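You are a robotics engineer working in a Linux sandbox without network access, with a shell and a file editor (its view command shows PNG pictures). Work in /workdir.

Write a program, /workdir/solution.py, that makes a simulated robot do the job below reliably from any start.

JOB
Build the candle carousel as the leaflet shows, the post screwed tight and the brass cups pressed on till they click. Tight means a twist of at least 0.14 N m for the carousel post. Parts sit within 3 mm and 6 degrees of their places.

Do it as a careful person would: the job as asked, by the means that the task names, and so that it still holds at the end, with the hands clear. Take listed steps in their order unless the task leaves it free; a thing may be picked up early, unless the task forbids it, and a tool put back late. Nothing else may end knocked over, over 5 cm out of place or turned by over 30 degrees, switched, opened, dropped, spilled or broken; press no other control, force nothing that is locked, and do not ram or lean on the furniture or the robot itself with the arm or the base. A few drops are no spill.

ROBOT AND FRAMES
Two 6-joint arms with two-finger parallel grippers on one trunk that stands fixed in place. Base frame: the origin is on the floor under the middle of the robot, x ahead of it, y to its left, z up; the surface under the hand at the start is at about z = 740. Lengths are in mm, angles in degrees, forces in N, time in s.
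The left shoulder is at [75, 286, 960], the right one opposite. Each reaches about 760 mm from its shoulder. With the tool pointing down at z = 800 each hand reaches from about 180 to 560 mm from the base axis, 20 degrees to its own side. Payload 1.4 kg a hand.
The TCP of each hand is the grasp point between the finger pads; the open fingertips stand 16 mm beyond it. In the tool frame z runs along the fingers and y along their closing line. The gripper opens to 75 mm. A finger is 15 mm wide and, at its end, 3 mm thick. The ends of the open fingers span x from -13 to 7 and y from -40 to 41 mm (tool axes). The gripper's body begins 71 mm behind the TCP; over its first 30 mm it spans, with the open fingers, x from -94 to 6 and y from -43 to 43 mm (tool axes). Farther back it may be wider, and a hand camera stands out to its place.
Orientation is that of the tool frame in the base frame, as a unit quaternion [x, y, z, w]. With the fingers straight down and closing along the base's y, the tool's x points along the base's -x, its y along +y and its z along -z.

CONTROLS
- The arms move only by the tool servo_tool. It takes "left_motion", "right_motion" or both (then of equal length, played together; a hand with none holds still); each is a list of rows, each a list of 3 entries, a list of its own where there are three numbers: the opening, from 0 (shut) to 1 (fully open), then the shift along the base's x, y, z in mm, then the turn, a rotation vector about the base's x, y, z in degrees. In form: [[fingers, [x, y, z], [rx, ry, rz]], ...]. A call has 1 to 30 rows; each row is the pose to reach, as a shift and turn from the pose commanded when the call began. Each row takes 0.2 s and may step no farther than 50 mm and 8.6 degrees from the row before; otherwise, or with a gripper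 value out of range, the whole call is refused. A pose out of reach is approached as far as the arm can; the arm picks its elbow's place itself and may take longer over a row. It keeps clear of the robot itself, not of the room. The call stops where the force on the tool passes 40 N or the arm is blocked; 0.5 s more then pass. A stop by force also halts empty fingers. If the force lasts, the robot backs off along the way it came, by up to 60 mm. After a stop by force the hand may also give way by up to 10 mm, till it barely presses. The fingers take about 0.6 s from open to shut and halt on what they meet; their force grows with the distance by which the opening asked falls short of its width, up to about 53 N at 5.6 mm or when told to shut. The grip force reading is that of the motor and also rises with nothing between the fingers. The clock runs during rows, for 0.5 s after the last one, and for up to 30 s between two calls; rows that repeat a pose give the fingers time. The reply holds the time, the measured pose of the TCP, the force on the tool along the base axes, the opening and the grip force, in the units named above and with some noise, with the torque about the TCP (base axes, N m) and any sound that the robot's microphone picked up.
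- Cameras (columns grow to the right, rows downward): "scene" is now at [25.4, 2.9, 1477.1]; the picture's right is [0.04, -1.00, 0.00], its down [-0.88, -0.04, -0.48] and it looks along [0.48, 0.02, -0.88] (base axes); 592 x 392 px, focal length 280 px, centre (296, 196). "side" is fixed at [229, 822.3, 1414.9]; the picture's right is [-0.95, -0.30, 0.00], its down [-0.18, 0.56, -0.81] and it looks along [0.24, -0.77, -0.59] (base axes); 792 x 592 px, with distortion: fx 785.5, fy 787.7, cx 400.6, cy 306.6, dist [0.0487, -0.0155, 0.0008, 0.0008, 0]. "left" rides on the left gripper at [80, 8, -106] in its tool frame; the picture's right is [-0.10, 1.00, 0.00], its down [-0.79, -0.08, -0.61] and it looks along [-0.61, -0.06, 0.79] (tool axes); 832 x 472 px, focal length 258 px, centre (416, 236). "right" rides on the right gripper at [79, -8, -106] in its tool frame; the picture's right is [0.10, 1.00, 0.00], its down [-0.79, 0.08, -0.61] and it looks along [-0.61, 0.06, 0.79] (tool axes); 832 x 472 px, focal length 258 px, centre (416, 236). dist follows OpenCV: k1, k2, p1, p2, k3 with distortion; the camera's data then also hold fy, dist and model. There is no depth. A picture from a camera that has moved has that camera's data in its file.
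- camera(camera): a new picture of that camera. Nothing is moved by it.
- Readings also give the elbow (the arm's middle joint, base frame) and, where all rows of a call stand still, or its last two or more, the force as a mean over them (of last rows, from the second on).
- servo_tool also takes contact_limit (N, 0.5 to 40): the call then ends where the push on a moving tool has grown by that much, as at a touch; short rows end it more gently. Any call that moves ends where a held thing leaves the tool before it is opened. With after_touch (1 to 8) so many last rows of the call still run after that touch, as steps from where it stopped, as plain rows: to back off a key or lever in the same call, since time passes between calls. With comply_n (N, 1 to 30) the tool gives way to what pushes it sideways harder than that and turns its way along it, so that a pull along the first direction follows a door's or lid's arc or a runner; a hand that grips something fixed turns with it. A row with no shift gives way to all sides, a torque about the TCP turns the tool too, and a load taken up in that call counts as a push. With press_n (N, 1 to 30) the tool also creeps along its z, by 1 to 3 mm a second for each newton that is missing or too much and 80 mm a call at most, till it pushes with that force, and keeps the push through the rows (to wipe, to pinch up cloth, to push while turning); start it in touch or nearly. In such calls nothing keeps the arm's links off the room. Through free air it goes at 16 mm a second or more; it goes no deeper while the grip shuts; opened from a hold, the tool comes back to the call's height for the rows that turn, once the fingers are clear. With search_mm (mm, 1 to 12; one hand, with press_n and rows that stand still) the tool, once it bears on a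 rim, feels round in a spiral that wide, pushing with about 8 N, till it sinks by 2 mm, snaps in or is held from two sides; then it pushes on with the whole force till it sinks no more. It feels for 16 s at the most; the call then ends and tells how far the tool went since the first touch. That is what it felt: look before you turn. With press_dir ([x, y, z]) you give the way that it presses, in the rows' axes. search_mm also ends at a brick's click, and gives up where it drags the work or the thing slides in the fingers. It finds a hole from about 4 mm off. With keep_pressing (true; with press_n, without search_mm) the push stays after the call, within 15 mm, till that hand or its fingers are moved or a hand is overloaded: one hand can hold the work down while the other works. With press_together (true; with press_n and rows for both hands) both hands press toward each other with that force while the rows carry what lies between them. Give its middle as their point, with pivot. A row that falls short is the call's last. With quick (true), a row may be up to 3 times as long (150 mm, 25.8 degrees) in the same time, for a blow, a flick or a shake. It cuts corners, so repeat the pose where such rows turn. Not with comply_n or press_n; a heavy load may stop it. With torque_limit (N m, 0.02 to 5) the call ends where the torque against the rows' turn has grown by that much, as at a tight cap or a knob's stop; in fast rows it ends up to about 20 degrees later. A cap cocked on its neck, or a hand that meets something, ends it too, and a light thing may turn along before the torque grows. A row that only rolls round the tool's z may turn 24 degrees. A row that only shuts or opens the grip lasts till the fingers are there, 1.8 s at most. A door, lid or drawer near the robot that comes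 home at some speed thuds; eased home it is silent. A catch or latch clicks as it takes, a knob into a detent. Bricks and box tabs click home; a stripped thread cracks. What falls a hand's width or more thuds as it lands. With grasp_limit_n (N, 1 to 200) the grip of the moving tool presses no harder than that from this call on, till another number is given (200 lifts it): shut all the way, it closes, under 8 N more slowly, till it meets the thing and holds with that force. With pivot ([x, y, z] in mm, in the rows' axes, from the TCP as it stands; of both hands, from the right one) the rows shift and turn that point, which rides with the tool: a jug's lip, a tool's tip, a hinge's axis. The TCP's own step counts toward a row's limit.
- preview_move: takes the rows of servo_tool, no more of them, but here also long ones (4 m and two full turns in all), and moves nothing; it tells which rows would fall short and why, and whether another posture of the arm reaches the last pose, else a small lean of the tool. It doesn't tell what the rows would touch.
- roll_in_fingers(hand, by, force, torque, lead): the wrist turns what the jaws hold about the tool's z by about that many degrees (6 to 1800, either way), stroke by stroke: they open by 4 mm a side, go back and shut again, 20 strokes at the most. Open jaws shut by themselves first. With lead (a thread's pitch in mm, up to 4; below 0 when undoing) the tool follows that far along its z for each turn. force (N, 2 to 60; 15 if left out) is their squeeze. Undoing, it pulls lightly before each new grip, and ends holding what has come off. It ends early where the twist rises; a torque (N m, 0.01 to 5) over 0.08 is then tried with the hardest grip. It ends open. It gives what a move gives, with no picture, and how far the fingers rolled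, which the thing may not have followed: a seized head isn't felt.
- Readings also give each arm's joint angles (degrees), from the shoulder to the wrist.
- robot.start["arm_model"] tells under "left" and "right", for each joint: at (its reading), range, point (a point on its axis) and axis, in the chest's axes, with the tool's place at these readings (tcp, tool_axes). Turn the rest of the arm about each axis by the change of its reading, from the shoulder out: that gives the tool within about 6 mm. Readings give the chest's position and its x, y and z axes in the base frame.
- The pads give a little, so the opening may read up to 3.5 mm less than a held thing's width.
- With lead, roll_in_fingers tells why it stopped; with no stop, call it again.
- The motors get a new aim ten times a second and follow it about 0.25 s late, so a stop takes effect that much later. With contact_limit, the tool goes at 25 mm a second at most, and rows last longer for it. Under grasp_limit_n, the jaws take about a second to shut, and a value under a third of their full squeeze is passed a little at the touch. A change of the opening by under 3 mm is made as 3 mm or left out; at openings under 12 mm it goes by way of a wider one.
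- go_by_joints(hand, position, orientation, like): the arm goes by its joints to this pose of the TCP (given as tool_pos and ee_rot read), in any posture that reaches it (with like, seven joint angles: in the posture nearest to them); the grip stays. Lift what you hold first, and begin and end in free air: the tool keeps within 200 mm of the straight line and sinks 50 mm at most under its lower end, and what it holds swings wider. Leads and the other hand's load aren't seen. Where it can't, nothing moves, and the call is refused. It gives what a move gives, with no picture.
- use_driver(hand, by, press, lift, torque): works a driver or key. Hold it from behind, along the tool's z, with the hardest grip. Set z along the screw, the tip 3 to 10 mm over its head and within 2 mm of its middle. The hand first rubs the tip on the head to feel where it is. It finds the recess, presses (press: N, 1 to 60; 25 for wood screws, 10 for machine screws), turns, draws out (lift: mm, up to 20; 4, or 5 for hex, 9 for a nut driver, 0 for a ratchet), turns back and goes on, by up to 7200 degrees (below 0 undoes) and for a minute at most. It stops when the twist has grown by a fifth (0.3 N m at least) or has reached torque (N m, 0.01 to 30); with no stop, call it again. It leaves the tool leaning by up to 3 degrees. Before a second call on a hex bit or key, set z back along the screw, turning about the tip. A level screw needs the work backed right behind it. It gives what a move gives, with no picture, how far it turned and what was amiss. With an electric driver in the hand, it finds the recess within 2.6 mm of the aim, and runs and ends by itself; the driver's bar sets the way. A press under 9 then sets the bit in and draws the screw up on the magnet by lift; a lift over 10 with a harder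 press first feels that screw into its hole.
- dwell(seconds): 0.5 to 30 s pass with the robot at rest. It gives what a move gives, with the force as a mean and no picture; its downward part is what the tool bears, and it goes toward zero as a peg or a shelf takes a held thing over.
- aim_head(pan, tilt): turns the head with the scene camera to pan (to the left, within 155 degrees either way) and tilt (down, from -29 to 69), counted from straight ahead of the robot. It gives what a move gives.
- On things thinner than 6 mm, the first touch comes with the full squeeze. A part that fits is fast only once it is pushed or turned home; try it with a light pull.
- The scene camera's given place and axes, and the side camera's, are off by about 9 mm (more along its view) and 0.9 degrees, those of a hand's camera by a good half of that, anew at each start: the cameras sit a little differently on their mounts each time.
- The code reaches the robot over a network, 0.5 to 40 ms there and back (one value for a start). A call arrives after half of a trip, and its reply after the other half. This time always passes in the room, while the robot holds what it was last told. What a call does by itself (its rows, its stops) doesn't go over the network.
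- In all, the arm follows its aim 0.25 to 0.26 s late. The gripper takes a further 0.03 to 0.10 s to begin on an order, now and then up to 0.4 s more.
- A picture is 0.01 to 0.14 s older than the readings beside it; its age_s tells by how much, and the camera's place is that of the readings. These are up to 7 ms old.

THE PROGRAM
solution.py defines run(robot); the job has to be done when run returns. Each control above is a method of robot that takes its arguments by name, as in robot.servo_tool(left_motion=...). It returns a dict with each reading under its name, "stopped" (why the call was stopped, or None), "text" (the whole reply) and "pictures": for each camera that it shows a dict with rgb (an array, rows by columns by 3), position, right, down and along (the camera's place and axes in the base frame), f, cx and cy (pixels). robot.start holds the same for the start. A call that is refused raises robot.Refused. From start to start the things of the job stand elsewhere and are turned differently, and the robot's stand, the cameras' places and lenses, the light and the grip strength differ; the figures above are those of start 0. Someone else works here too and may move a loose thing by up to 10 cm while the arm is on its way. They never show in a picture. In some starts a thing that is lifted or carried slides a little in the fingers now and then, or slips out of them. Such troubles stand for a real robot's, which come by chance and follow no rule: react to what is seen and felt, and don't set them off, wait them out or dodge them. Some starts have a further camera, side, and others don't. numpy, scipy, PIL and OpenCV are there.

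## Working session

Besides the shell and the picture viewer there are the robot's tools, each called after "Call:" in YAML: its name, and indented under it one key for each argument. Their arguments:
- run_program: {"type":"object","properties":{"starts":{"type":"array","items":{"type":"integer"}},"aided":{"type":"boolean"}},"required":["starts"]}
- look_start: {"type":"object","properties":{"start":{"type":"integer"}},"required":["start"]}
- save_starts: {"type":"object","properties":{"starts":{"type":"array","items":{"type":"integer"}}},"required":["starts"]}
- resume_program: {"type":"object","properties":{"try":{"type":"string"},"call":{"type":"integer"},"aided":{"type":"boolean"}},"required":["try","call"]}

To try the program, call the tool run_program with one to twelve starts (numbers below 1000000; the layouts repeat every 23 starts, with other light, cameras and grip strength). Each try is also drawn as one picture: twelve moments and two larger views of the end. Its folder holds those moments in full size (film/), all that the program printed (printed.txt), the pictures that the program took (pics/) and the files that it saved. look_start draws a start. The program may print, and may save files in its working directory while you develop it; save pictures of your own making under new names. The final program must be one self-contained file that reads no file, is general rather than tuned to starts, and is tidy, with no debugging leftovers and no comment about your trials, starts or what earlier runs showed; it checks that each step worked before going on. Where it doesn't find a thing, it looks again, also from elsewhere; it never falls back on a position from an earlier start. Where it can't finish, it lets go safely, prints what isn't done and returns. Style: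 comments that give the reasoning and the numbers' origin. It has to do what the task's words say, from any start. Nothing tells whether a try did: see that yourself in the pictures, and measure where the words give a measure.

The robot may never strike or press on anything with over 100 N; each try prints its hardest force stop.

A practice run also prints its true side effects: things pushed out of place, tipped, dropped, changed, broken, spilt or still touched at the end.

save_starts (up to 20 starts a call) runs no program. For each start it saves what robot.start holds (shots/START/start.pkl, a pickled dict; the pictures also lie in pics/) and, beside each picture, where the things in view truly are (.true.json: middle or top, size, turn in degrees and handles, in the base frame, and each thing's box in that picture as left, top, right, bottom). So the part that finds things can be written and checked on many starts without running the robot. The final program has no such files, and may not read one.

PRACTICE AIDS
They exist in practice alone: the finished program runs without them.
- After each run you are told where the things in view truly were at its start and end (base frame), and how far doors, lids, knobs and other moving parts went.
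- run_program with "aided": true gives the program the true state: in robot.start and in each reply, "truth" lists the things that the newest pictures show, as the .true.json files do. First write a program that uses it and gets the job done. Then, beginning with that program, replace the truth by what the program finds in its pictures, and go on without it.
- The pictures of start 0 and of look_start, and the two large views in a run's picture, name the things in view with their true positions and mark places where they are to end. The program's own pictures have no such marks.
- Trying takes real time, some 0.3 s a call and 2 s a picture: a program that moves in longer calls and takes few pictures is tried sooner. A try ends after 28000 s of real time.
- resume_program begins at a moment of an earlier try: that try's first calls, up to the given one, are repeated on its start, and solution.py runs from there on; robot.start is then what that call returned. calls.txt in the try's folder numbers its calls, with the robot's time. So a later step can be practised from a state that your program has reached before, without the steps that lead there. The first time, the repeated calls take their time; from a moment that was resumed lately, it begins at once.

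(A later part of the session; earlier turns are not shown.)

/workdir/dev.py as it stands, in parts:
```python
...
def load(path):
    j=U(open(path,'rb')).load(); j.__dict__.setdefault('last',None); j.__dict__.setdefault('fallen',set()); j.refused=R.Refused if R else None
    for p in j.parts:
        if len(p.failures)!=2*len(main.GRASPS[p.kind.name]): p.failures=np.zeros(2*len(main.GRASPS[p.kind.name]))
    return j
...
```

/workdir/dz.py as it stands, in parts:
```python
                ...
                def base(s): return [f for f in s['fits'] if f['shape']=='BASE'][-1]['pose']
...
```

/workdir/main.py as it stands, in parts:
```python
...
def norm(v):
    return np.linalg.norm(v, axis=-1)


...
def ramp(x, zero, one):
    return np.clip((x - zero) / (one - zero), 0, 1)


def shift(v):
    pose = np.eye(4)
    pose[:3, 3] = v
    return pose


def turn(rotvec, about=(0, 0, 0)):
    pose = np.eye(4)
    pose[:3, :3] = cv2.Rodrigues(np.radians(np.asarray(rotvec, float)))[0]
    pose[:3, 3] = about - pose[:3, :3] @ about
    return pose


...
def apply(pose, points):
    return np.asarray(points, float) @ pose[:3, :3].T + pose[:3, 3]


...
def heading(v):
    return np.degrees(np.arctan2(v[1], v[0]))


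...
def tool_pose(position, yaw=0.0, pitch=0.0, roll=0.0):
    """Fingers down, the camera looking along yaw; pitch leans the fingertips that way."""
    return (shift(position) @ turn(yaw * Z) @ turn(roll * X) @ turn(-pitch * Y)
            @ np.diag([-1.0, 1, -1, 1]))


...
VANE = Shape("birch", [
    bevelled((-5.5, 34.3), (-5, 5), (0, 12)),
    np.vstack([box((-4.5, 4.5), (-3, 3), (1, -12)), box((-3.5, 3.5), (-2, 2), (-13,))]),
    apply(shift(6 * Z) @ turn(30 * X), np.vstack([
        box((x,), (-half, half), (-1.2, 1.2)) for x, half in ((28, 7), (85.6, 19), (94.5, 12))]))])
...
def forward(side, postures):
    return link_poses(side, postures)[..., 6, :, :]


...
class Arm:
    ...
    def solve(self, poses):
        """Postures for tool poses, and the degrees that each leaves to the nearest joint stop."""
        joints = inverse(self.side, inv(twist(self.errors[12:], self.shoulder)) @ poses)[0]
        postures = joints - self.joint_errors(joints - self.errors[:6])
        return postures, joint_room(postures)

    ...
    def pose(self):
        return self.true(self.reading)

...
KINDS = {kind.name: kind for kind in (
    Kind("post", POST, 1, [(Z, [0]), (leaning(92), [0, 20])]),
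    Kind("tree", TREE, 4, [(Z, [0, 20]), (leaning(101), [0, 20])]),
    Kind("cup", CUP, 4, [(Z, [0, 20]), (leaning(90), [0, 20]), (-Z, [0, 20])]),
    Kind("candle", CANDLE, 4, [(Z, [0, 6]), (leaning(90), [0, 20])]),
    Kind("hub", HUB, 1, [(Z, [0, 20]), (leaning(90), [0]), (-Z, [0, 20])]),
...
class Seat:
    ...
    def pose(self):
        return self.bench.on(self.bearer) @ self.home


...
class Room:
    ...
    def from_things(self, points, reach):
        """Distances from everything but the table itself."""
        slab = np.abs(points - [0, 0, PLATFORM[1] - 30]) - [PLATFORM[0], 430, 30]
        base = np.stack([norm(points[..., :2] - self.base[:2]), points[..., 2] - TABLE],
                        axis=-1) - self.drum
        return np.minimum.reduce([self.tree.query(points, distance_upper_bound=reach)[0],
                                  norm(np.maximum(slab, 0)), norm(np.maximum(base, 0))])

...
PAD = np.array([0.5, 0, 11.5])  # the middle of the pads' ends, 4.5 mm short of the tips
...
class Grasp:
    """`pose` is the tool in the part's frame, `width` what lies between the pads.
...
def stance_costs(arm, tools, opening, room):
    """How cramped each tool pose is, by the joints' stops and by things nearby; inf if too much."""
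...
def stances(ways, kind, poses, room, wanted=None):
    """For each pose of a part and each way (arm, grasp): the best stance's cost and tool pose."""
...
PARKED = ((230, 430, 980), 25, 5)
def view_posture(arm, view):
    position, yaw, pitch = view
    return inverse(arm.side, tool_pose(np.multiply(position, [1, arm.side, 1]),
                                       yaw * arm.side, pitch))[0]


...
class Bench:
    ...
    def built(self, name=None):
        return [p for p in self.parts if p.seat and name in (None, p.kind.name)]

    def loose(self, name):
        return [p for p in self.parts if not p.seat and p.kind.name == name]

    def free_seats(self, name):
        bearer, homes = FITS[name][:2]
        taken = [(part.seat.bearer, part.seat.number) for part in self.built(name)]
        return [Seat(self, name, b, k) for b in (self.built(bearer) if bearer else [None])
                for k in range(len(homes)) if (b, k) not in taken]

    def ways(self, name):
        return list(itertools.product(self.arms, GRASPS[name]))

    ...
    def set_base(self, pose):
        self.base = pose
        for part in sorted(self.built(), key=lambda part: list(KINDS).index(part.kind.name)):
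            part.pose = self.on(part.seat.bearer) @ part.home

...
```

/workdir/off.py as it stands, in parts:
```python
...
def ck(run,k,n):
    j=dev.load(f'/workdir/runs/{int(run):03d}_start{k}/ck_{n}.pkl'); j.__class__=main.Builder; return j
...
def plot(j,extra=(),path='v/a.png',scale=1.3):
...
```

```bash
cd /workdir; cat o1.txt o2.txt; for k in 15 17 18 19 20 21 22; do echo $k $(cat runs/035_start$k/trace.txt); done; ps aux | grep vp.py | head -3
```

```text
9 [433  -4] por6=4.6 trl3=2.5 trr3=2.6 trr3=3.4 trr5>5.3 trl3=3.2 cur4=2.2 cur4=2.3 cur5=2.4 cur5=2.7 car5=2.2 car4=2.3 car5=2.3 car5=2.3 hul5=2.2 v2l109>13.3 v2l3>6.1 v2l4=3.7 v0l13>9.4 v0r15>6.4 v0r4=3.7 v1l14>9.5 v1r15>6.9 v1r4=4.3 T40 v5l20>8.7 v5r1=5.6 T60 v4l15>11.4 v4r1=5.6 T60 v3l22>11.4 v3r15>7.0 v3l4=4.2 354s
10 [450  92] pol6=4.4 trl3=2.4 trl3=2.8 trr5>4.7 trl3=2.6 trr6>5.2 trl3=2.6 cul4=2.1 cul5=2.2 cur5=2.3 cur4>4.3 cul4=2.2 car5=2.2 car5=2.2 car5>4.3 cal4=2.1 car25>4.5 cal5=2.2 hul4=2.2 v3r17>6.5 v5l136>11.5 v3l3=2.5 v4l3=2.8 T-60 v0r22>6.5 v0l3=2.8 T-60 v5r15>5.6 v5l3=2.9 T-50 v1l20>8.1 v1l3=3.7 T-60 no hand can bring a vane to its seat 204s
11 [498 -57] por8>4.9 por5=2.1 trr3=2.7 trr3=2.7 trr3=2.8 trl8=8.1 cur4=2.2 cur4=2.3 cur7>5.0 cur5=2.2 cur7=6.8 car5=2.2 car5=2.2 car5=2.3 car6=5.5 hul4>4.3 hur5=2.1 v1r14>9.6 v1r5=6.4 v2r19>11.3 v2r5=6.9 v4l15>15.3 v4r9=11.8 v5l3>14.9 v5r9=11.9 v0l111>24.1 v0l11=17.4 no hand can bring a vane to its seat 514s
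13 [ 449 -102] por7>4.7 por4=2.1 trr3=2.4 trr3=2.5 trr3=4.0 trr6>5.0 trr3=2.6 cur4=2.1 cur4=2.1 cur4=2.2 no hand can bring a cup to its seat 26s
14 [442  48] por5=2.1 trl3=2.5 trr3=3.7 trr4>5.0 trl3=2.9 trr7>5.9 trl3=3.3 cul4=2.2 cur4=2.3 cur7>4.9 cur4=2.2 no hand can bring a cup to its seat 29s
16 [ 448 -103] por7>4.7 por5=2.1 trr3=2.4 trr3=2.5 trr3=2.7 trr3=2.8 cur4=2.1 cur4=2.2 cur6=4.5 cur8>5.7 cur5=2.3 car5=2.2 car4=2.1 car5=2.2 car5=2.2 hur5=2.1 v0r13>8.3 v3l55>12.7 v2r109>11.8 v5l140>12.3 v2r3=2.7 v3r3=3.2 T60 v5r15>7.9 v5r2>5.0 v5r3=2.8 T60 v1l15>8.4 v1l4>5.5 v1r3=2.9 T70 v0r15>5.4 v0r3=2.8 no hand can bring a vane to its seat 300s
15 50 stock [400.5 -38. ] po1 tr4 cu4 ca4 hu1 va6 []
17 50 stock [498.4 44. ] po1 tr4 cu4 ca4 hu1 va6 []
18 50 stock [448.4 -6.2] po1 tr4 cu4 ca4 hu1 va6 []
19 50 stock [278.7 39.9] po1 tr4 cu4 ca4 hu1 va6 []
20 50 stock [402.5 -45.1] po1 tr4 cu4 ca4 hu1 va6 []
21 50 stock [498.2 45.5] po1 tr4 cu4 ca4 hu1 va6 []
22 50 stock [407.2 -24.1] po1 tr4 cu4 ca4 hu1 va6 []
agent    13672  0.0  0.0   4320  2656 ?        S    22:15   0:00 grep vp.py
```

```bash
cd /workdir; export OMP_NUM_THREADS=1 OPENBLAS_NUM_THREADS=1; kill -- -13110; cat > t.py <<'E'
from off import *
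ims=[]
for r,k in [(34,10),(34,11),(34,12),(34,13),(34,14),(34,16)]:
    j=ck(r,k,50); im=plot(j,path=None,scale=0.75)[:, 100:-100]; cv2.putText(im,str(k),(10,30),0,1,(255,255,255),2); ims.append(im)
    print(k,'cups',[np.int32(p.pose[:3,3]).tolist() for p in j.loose('cup')],'post',np.int32(j.loose('post')[0].pose[:3,3]))
cv2.imwrite('v/a.png',np.vstack([np.hstack(ims[i:i+2]) for i in (0,2,4)]))
E
python t.py
```

```text
10 cups [[385, -132, 739], [458, -156, 739], [358, -47, 739], [458, -95, 739]] post [594  92 739]
11 cups [[281, -357, 739], [675, -256, 739], [289, -304, 739], [684, -395, 739]] post [666 -95 738]
12 cups [[287, -112, 740], [407, -176, 739], [587, 99, 739], [596, -63, 739]] post [587  12 740]
13 cups [[466, -259, 739], [309, -284, 739], [396, -289, 739], [743, -308, 739]] post [ 641 -141  739]
14 cups [[331, -95, 739], [262, -338, 739], [727, -197, 740], [617, -37, 739]] post [528 -84 738]
16 cups [[394, -386, 739], [378, -326, 740], [616, -220, 739], [665, -416, 739]] post [ 627 -160  739]
```

View /workdir/v/a.png

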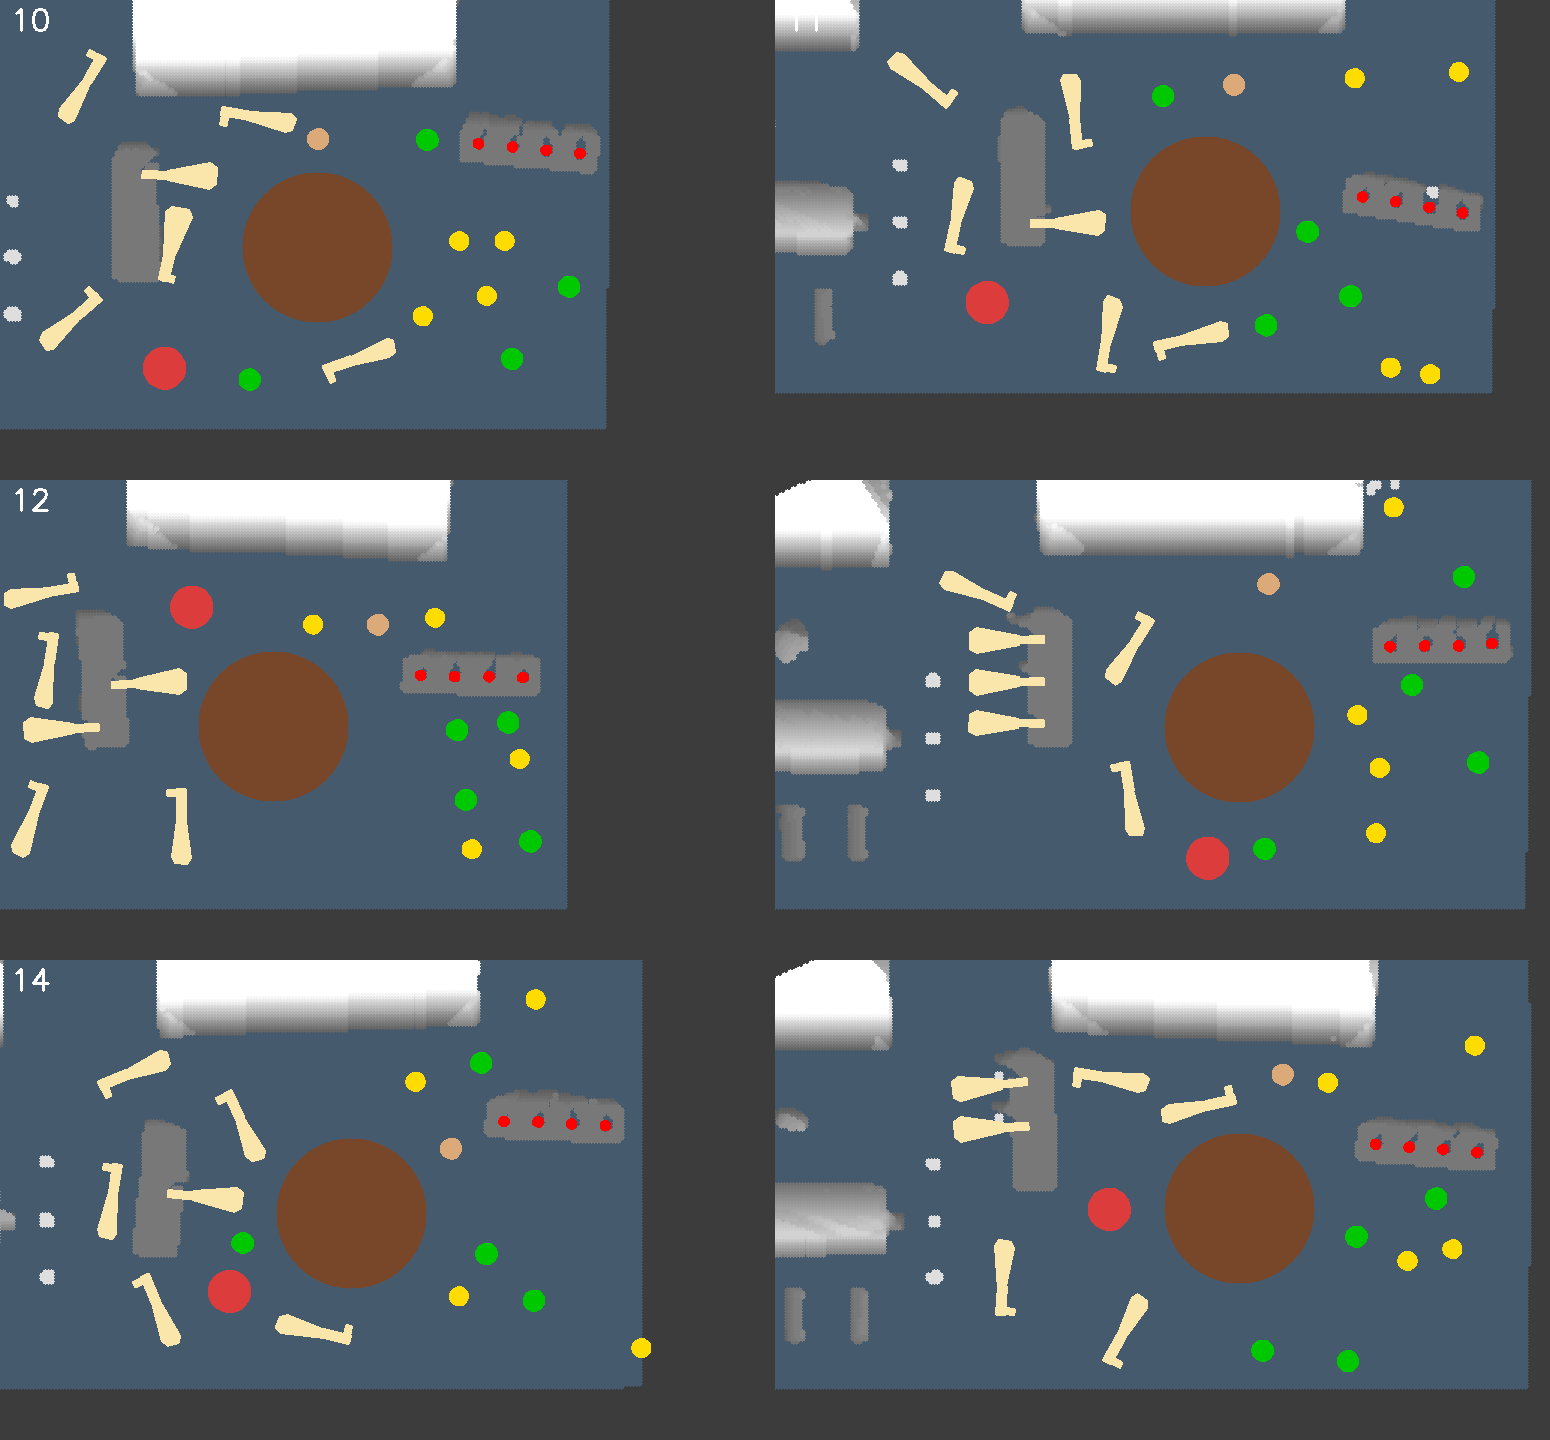

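```bash
cd /workdir; export OMP_NUM_THREADS=1 OPENBLAS_NUM_THREADS=1; cat >> off.py <<'E'
def first(k):
    "the newest first-look checkpoint of a layout"
    f=sorted(g for g in glob.glob(f'/workdir/runs/*_start{k}/ck_50.pkl'))[-1]; j=dev.load(f); j.__class__=main.Builder
    for a in j.arms: a.reading=forward(a.side,view_posture(a,PARKED))
    return j
E
cat > t.py <<'E'
from off import *
import sys
for k in map(int,sys.argv[1:]):
    j=first(k); out=[]
    for name in KINDS:
        kind=KINDS[name]; ways=[w for w in j.ways(name) if not w[1].loose]
        for p in j.loose(name):
            room=j.room(*j.loose(name)); c=stances(ways,kind,[p.pose],room)[0][0]
            m=apply(p.pose,(15,0,6) if name=='vane' else (0,0,0))
            if c.min()>2.2: out.append('%s(%d,%d) r%d %.1f'%(name[:2],*m[:2],min(norm((m-a.shoulder)[:2]) for a in j.arms),c.min()))
        seats=j.free_seats(name)
        if name!='vane':
            c=(stances(ways,kind,[s.pose for s in seats],j.room(*j.loose(name)))[0]+[g.awkward for _,g in ways]).min(1)
            if c.max()>1.5: out.append('SEAT %s %.1f'%(name[:2],c.max()))
            for p,s in zip(j.loose(name),seats): p.seat,p.home=s,s.home
            j.set_base(j.base)
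        else:
            h=j.built('hub')[0]; c=(stances(ways,kind,[h.pose@turn(a*Z)@seats[0].home for a in range(0,360,10)],j.room())[0]+[g.awkward for _,g in ways]).min(1)
            out.append('slot %.1f/%d'%(c.min(),(c<3).sum()))
    print(k,np.int32(j.base[:2,3]),'; '.join(out),flush=True)
E
(python t.py 0 1 2 3 4 5 6 7 8 9 10 11 > o1.txt 2>&1 &  python t.py 12 13 14 15 16 17 18 19 20 21 22 > o2.txt 2>&1; wait); cat o1.txt o2.txt
```

```text
0 [448  -3] SEAT tr 1.6; va(640,118) r608 inf; va(600,208) r548 inf; slot 1.5/18
1 [449  -6] SEAT tr 1.7; SEAT ca 2.3; va(583,64) r573 inf; slot 1.9/13
2 [ 451 -103] va(661,287) r602 inf; slot 1.3/19
3 [383 -40] va(535,68) r528 inf; va(227,-57) r295 inf; slot 0.2/27
4 [474  53] SEAT tr 2.5; va(568,406) r519 inf; slot 1.5/17
5 [461   2] SEAT tr 2.0; SEAT cu 2.3; SEAT ca 2.6; va(553,158) r513 inf; slot 2.6/1
6 [470 -96] va(647,78) r627 inf; va(609,245) r552 inf; va(545,207) r493 inf; slot 1.5/18
7 [458  29] SEAT tr 3.5; slot 1.5/11
8 [ 452 -100] va(656,163) r612 inf; slot 1.5/18
9 [433  -4] va(600,13) r611 inf; va(410,373) r357 3.0; slot 1.5/22
10 [450  92] va(687,390) r634 inf; va(628,201) r576 inf; slot 0.2/21
11 [498 -57] SEAT tr 4.5; SEAT cu 2.4; SEAT ca 3.2; va(653,299) r593 inf; slot 2.6/3
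12 [450 151] va(633,432) r589 inf; slot 0.1/23
13 [ 449 -102] cu(743,-308) r683 inf; va(618,219) r564 inf; slot 0.1/24
14 [442  48] cu(727,-197) r675 inf; slot 1.5/15
15 [400 -37] va(500,138) r469 inf; slot 0.1/28
16 [ 448 -103] va(590,-76) r575 inf; va(557,198) r507 inf; va(615,200) r564 inf; va(627,97) r602 inf; slot 0.5/20
17 [498  43] tr(723,-247) r665 inf; tr(671,-1) r680 inf; SEAT tr 4.9; SEAT cu 2.4; SEAT ca 3.4; va(538,314) r479 3.2; va(684,385) r630 inf; slot 2.6/2
18 [448  -6] slot 1.5/18
19 [278  39] SEAT cu inf; SEAT ca 4.0; va(660,258) r601 3.5; slot 0.1/36
20 [402 -45] slot 0.1/25
21 [498  45] tr(671,27) r669 4.8; SEAT tr 2.9; SEAT cu 2.4; SEAT ca 2.8; va(630,397) r579 inf; va(483,317) r423 2.9; slot 2.6/3
22 [407 -24] va(428,281) r369 inf; slot 0.1/27
```

```bash
cd /workdir; export OMP_NUM_THREADS=1 OPENBLAS_NUM_THREADS=1; cat > t2.py <<'E'
from off import *
import sys
ims=[]
for k in sys.argv[1:]:
    j=first(k); im=plot(j,path=None,scale=0.7)[:, 70:-100]; cv2.putText(im,str(k),(10,30),0,1,(0,0,255),2); ims.append(im)
cv2.imwrite('v/a.png',np.vstack([np.hstack(ims[i:i+2]) for i in range(0,len(ims),2)]))
E
python t2.py 6 15 22 17 19 21
```

```text
(no output)
```

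View /workdir/v/a.png

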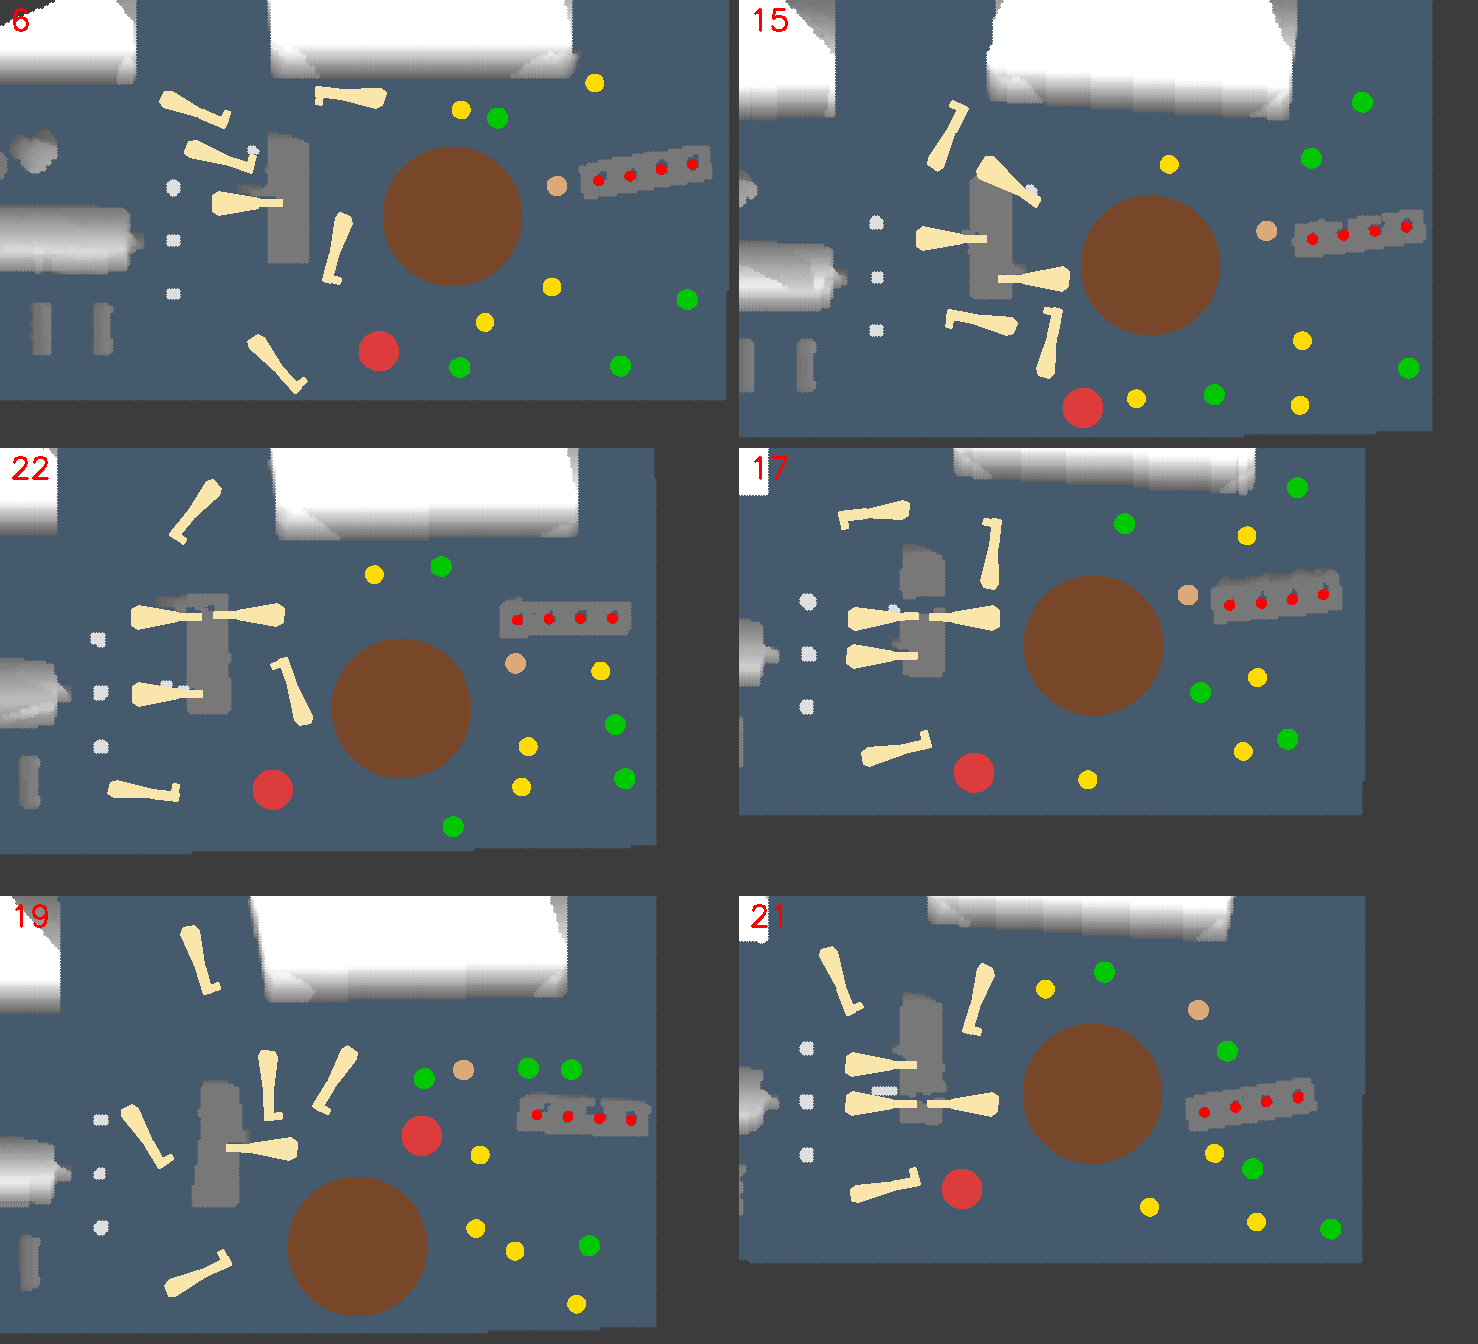

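```bash
cd /workdir; export OMP_NUM_THREADS=1 OPENBLAS_NUM_THREADS=1; cat > t3.py <<'E'
from off import *
for k,name,at in [(13,'cup',(743,-308)),(14,'cup',(727,-197)),(17,'tree',(723,-247)),(17,'tree',(671,-1)),(21,'tree',(671,27))]:
    j=first(k); p=min(j.loose(name),key=lambda p:norm(p.pose[:2,3]-at)); kind=p.kind
    gone=[q for q in j.parts if list(KINDS).index(q.kind.name)<=list(KINDS).index(name)]
    post=j.loose('post')[0]; post.pose=j.base@shift(20*Z); gone.remove(post); room=j.room(*gone); print(k,name)
    for h,w in ([(10,24),(16,22),(22,25)] if name=='cup' else [(14,28.5),(28,23.4),(39,16)]):
      for roll in (0,12,24,36):
        row=[]
        for pitch in (38,45,50,55,60,66):
            best=(np.inf,0)
            for s in (1,-1):
                g=Grasp(h*Z,turn(s*roll*X),pitch,w,7,0); tools=p.pose@np.array([turn(a*Z) for a in range(0,360,4)])@g.pose
                for arm in j.arms:
                    c=stance_costs(arm,tools,g.opening,room); i=c.argmin(); best=min(best,(c[i],arm.solve(tools[i])[0][2]))
            row.append('%.1f/%d'%best if np.isfinite(best[0]) else '-')
        if set(row)!={'-'}: print('  h',h,'roll',roll,*row)
E
python t3.py
```

```text
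13 cup
  h 16 roll 12 - 2.9/39 3.0/43 - - -
  h 16 roll 24 2.1/36 0.5/51 3.3/59 - - -
  h 16 roll 36 1.1/49 1.1/59 - - - -
  h 22 roll 12 - 2.4/38 0.7/43 - - -
  h 22 roll 24 2.3/35 0.5/50 0.9/56 - - -
  h 22 roll 36 0.2/49 0.2/62 1.3/66 - - -
14 cup
  h 16 roll 12 - - 3.6/37 - - -
  h 16 roll 24 - 0.4/47 3.2/55 - - -
  h 16 roll 36 1.0/52 1.1/61 4.1/66 - - -
  h 22 roll 12 - - 1.4/37 - - -
  h 22 roll 24 - 0.1/48 0.8/56 - - -
  h 22 roll 36 0.2/54 0.2/62 1.3/66 - - -
17 tree
  h 14 roll 0 - - 4.0/41 - - -
  h 14 roll 12 - 0.3/44 3.9/54 - - -
  h 28 roll 0 - - 0.9/40 3.3/52 - -
  h 28 roll 12 - 0.1/46 0.1/54 3.3/48 - -
  h 28 roll 24 0.1/47 0.1/59 0.1/65 3.3/64 - -
  h 28 roll 36 0.1/64 0.1/71 0.2/74 3.4/75 - -
  h 39 roll 0 - - 0.4/45 0.1/47 - -
  h 39 roll 12 - 0.1/45 0.1/56 0.1/61 - -
  h 39 roll 24 0.1/46 0.1/59 0.1/66 0.1/71 4.0/67 -
  h 39 roll 36 0.1/63 0.1/71 0.1/75 0.1/78 3.3/79 -
17 tree
  h 14 roll 0 - - 3.7/44 - - -
  h 14 roll 12 - - 3.9/47 - - -
  h 28 roll 0 - - 0.1/44 3.3/56 - -
  h 28 roll 12 - 1.5/38 0.0/48 3.3/50 - -
  h 28 roll 24 1.1/37 0.1/45 0.1/52 3.3/50 - -
  h 28 roll 36 0.1/45 0.1/62 0.2/63 3.4/46 - -
  h 39 roll 0 - - 0.0/45 0.0/55 - -
  h 39 roll 12 - 0.8/38 0.0/47 0.0/50 - -
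  h 39 roll 24 1.2/36 0.1/46 0.0/49 0.1/61 4.0/51 -
  h 39 roll 36 0.1/45 0.1/49 0.2/65 0.2/69 3.2/51 -
21 tree
  h 14 roll 0 - 4.5/35 3.6/46 - - -
  h 14 roll 12 - 0.2/48 3.7/48 - - -
  h 28 roll 0 - 0.6/46 0.2/46 3.1/54 - -
  h 28 roll 12 - 0.1/49 0.1/48 3.1/48 - -
  h 28 roll 24 0.1/49 0.1/47 0.1/56 3.2/61 - -
  h 28 roll 36 0.1/46 0.1/62 0.1/67 3.3/70 - -
  h 39 roll 0 - 0.0/46 0.1/45 0.0/52 - -
  h 39 roll 12 - 0.0/48 0.0/47 0.1/58 - -
  h 39 roll 24 0.1/45 0.0/49 0.1/54 0.1/63 3.8/49 -
  h 39 roll 36 0.1/46 0.1/50 0.1/67 0.1/71 3.2/74 -
```

```bash
cd /workdir; export OMP_NUM_THREADS=1 OPENBLAS_NUM_THREADS=1; cat > t3.py <<'E'
from off import *
import sys
def clean(j):
    c=j.clutter; tall=c[c[:,2]>740+86]; pts=np.vstack([apply(p.pose,p.shape.skin) for p in j.parts if p.kind.name in('vane','candle')])
    bad=tall[cKDTree(pts[:,:2]).query(tall[:,:2])[0]<22]
    if len(bad): j.clutter=c[~((cKDTree(bad[:,:2]).query(c[:,:2])[0]<1)&(c[:,2]>741))]
for k in range(23):
    j=first(k); clean(j); kind=KINDS['vane']; ways=[w for w in j.ways('vane') if not w[1].loose]
    j.parts=j.loose('vane')
    for p in j.parts:
        room=j.room(*j.parts); c=stances(ways,kind,[p.pose],room)[0][0]
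        if c.min()<2.2: continue
        m=apply(p.pose,(24,0,6)); row=[]; side=np.degrees(np.arctan2(-p.pose[2,1],p.pose[2,2]))
        for beta in (0,22,35,45,60):
            best=(np.inf,)
            for s,yaw,pitch in itertools.product((1,-1),(0,180),(0,15,26,38,45)):
                t=tool_pose(m+2.5*Z,heading(p.pose[:,0])+yaw+s*beta,pitch)@shift(-PAD)
                sw=min(room.from_things(apply(turn(f*s*beta*Z,m)@p.pose,VANE.core),30).min() for f in (.5,1))
                for arm in j.arms:
                    c1=stance_costs(arm,t[None],24+beta*.7,room)[0]+2*ramp(sw,8,2)
                    best=min(best,(c1+pitch/200,pitch,sw))
            row.append('%.1f/p%d/s%d'%(best[0],best[1],min(best[2],30)) if np.isfinite(best[0]) else '-')
        print(k,np.int32(m[:2]),'r%d'%min(norm((m-a.shoulder)[:2]) for a in j.arms),'side %d'%side,'%.1f |'%c.min(),*row,flush=True)
E
python t3.py
```

```text
0 [635 111] r605 side 78 inf | - - 0.7/p38/s20 0.6/p38/s19 0.2/p38/s20
0 [602 216] r548 side 79 inf | - - 4.3/p26/s0 2.7/p26/s1 2.1/p26/s7
1 [584  73] r571 side 80 inf | - 0.6/p38/s30 0.4/p38/s30 0.2/p26/s30 0.2/p26/s30
2 [670 286] r611 side 80 inf | - 0.3/p38/s30 0.3/p38/s29 0.3/p38/s21 -
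3 [536  77] r525 side 81 inf | 0.4/p38/s28 0.3/p26/s18 0.2/p15/s17 0.1/p15/s18 0.1/p15/s20
4 [566 415] r519 side 80 inf | 0.2/p0/s30 0.2/p15/s11 0.4/p26/s30 0.5/p38/s30 4.0/p38/s30
5 [558 166] r515 side 73 inf | 0.2/p0/s30 0.2/p15/s30 0.2/p15/s29 0.2/p15/s26 0.1/p15/s23
6 [646  69] r629 side 73 inf | - - 6.2/p45/s1 - -
6 [613 253] r555 side 79 inf | - 0.4/p26/s30 0.2/p26/s30 0.2/p26/s30 0.2/p26/s30
6 [547 216] r494 side 80 inf | 0.2/p0/s9 0.2/p15/s15 0.2/p15/s11 0.2/p15/s10 0.1/p15/s9
8 [653 155] r610 side 78 inf | - - 0.5/p45/s25 0.6/p38/s17 0.4/p45/s22
9 [600  22] r607 side 80 inf | - 0.3/p38/s30 0.3/p38/s30 0.2/p38/s28 0.5/p38/s14
9 [418 371] r365 side 81 2.9 | - - 3.5/p0/s17 1.1/p0/s13 0.2/p0/s8
10 [680 395] r627 side 82 inf | 0.5/p45/s30 0.3/p38/s30 0.3/p38/s30 0.8/p38/s30 -
10 [626 192] r576 side 80 inf | - - 1.1/p38/s6 2.0/p38/s4 2.2/p26/s1
11 [659 306] r599 side 80 inf | 0.7/p38/s30 0.3/p38/s30 0.3/p38/s30 0.2/p38/s30 2.3/p26/s30
12 [632 441] r589 side 83 inf | - - 0.5/p45/s15 0.3/p38/s13 0.3/p38/s30
13 [622 228] r566 side 79 inf | - 1.6/p38/s4 1.6/p38/s4 1.5/p45/s16 1.4/p26/s4
16 [588 -68] r576 side 83 inf | - 0.4/p45/s25 0.3/p38/s26 0.6/p38/s22 0.3/p26/s18
16 [614 209] r561 side 0 inf | - 2.4/p38/s1 - 2.5/p45/s1 2.2/p26/s1
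16 [625  88] r603 side 79 inf | - - 2.5/p45/s21 0.5/p38/s12 0.5/p45/s27
17 [685 376] r630 side 79 inf | - - - - 0.8/p38/s18
19 [668 260] r609 side 77 3.5 | 0.2/p38/s30 0.2/p38/s30 0.2/p38/s30 0.3/p38/s30 0.4/p45/s28
```

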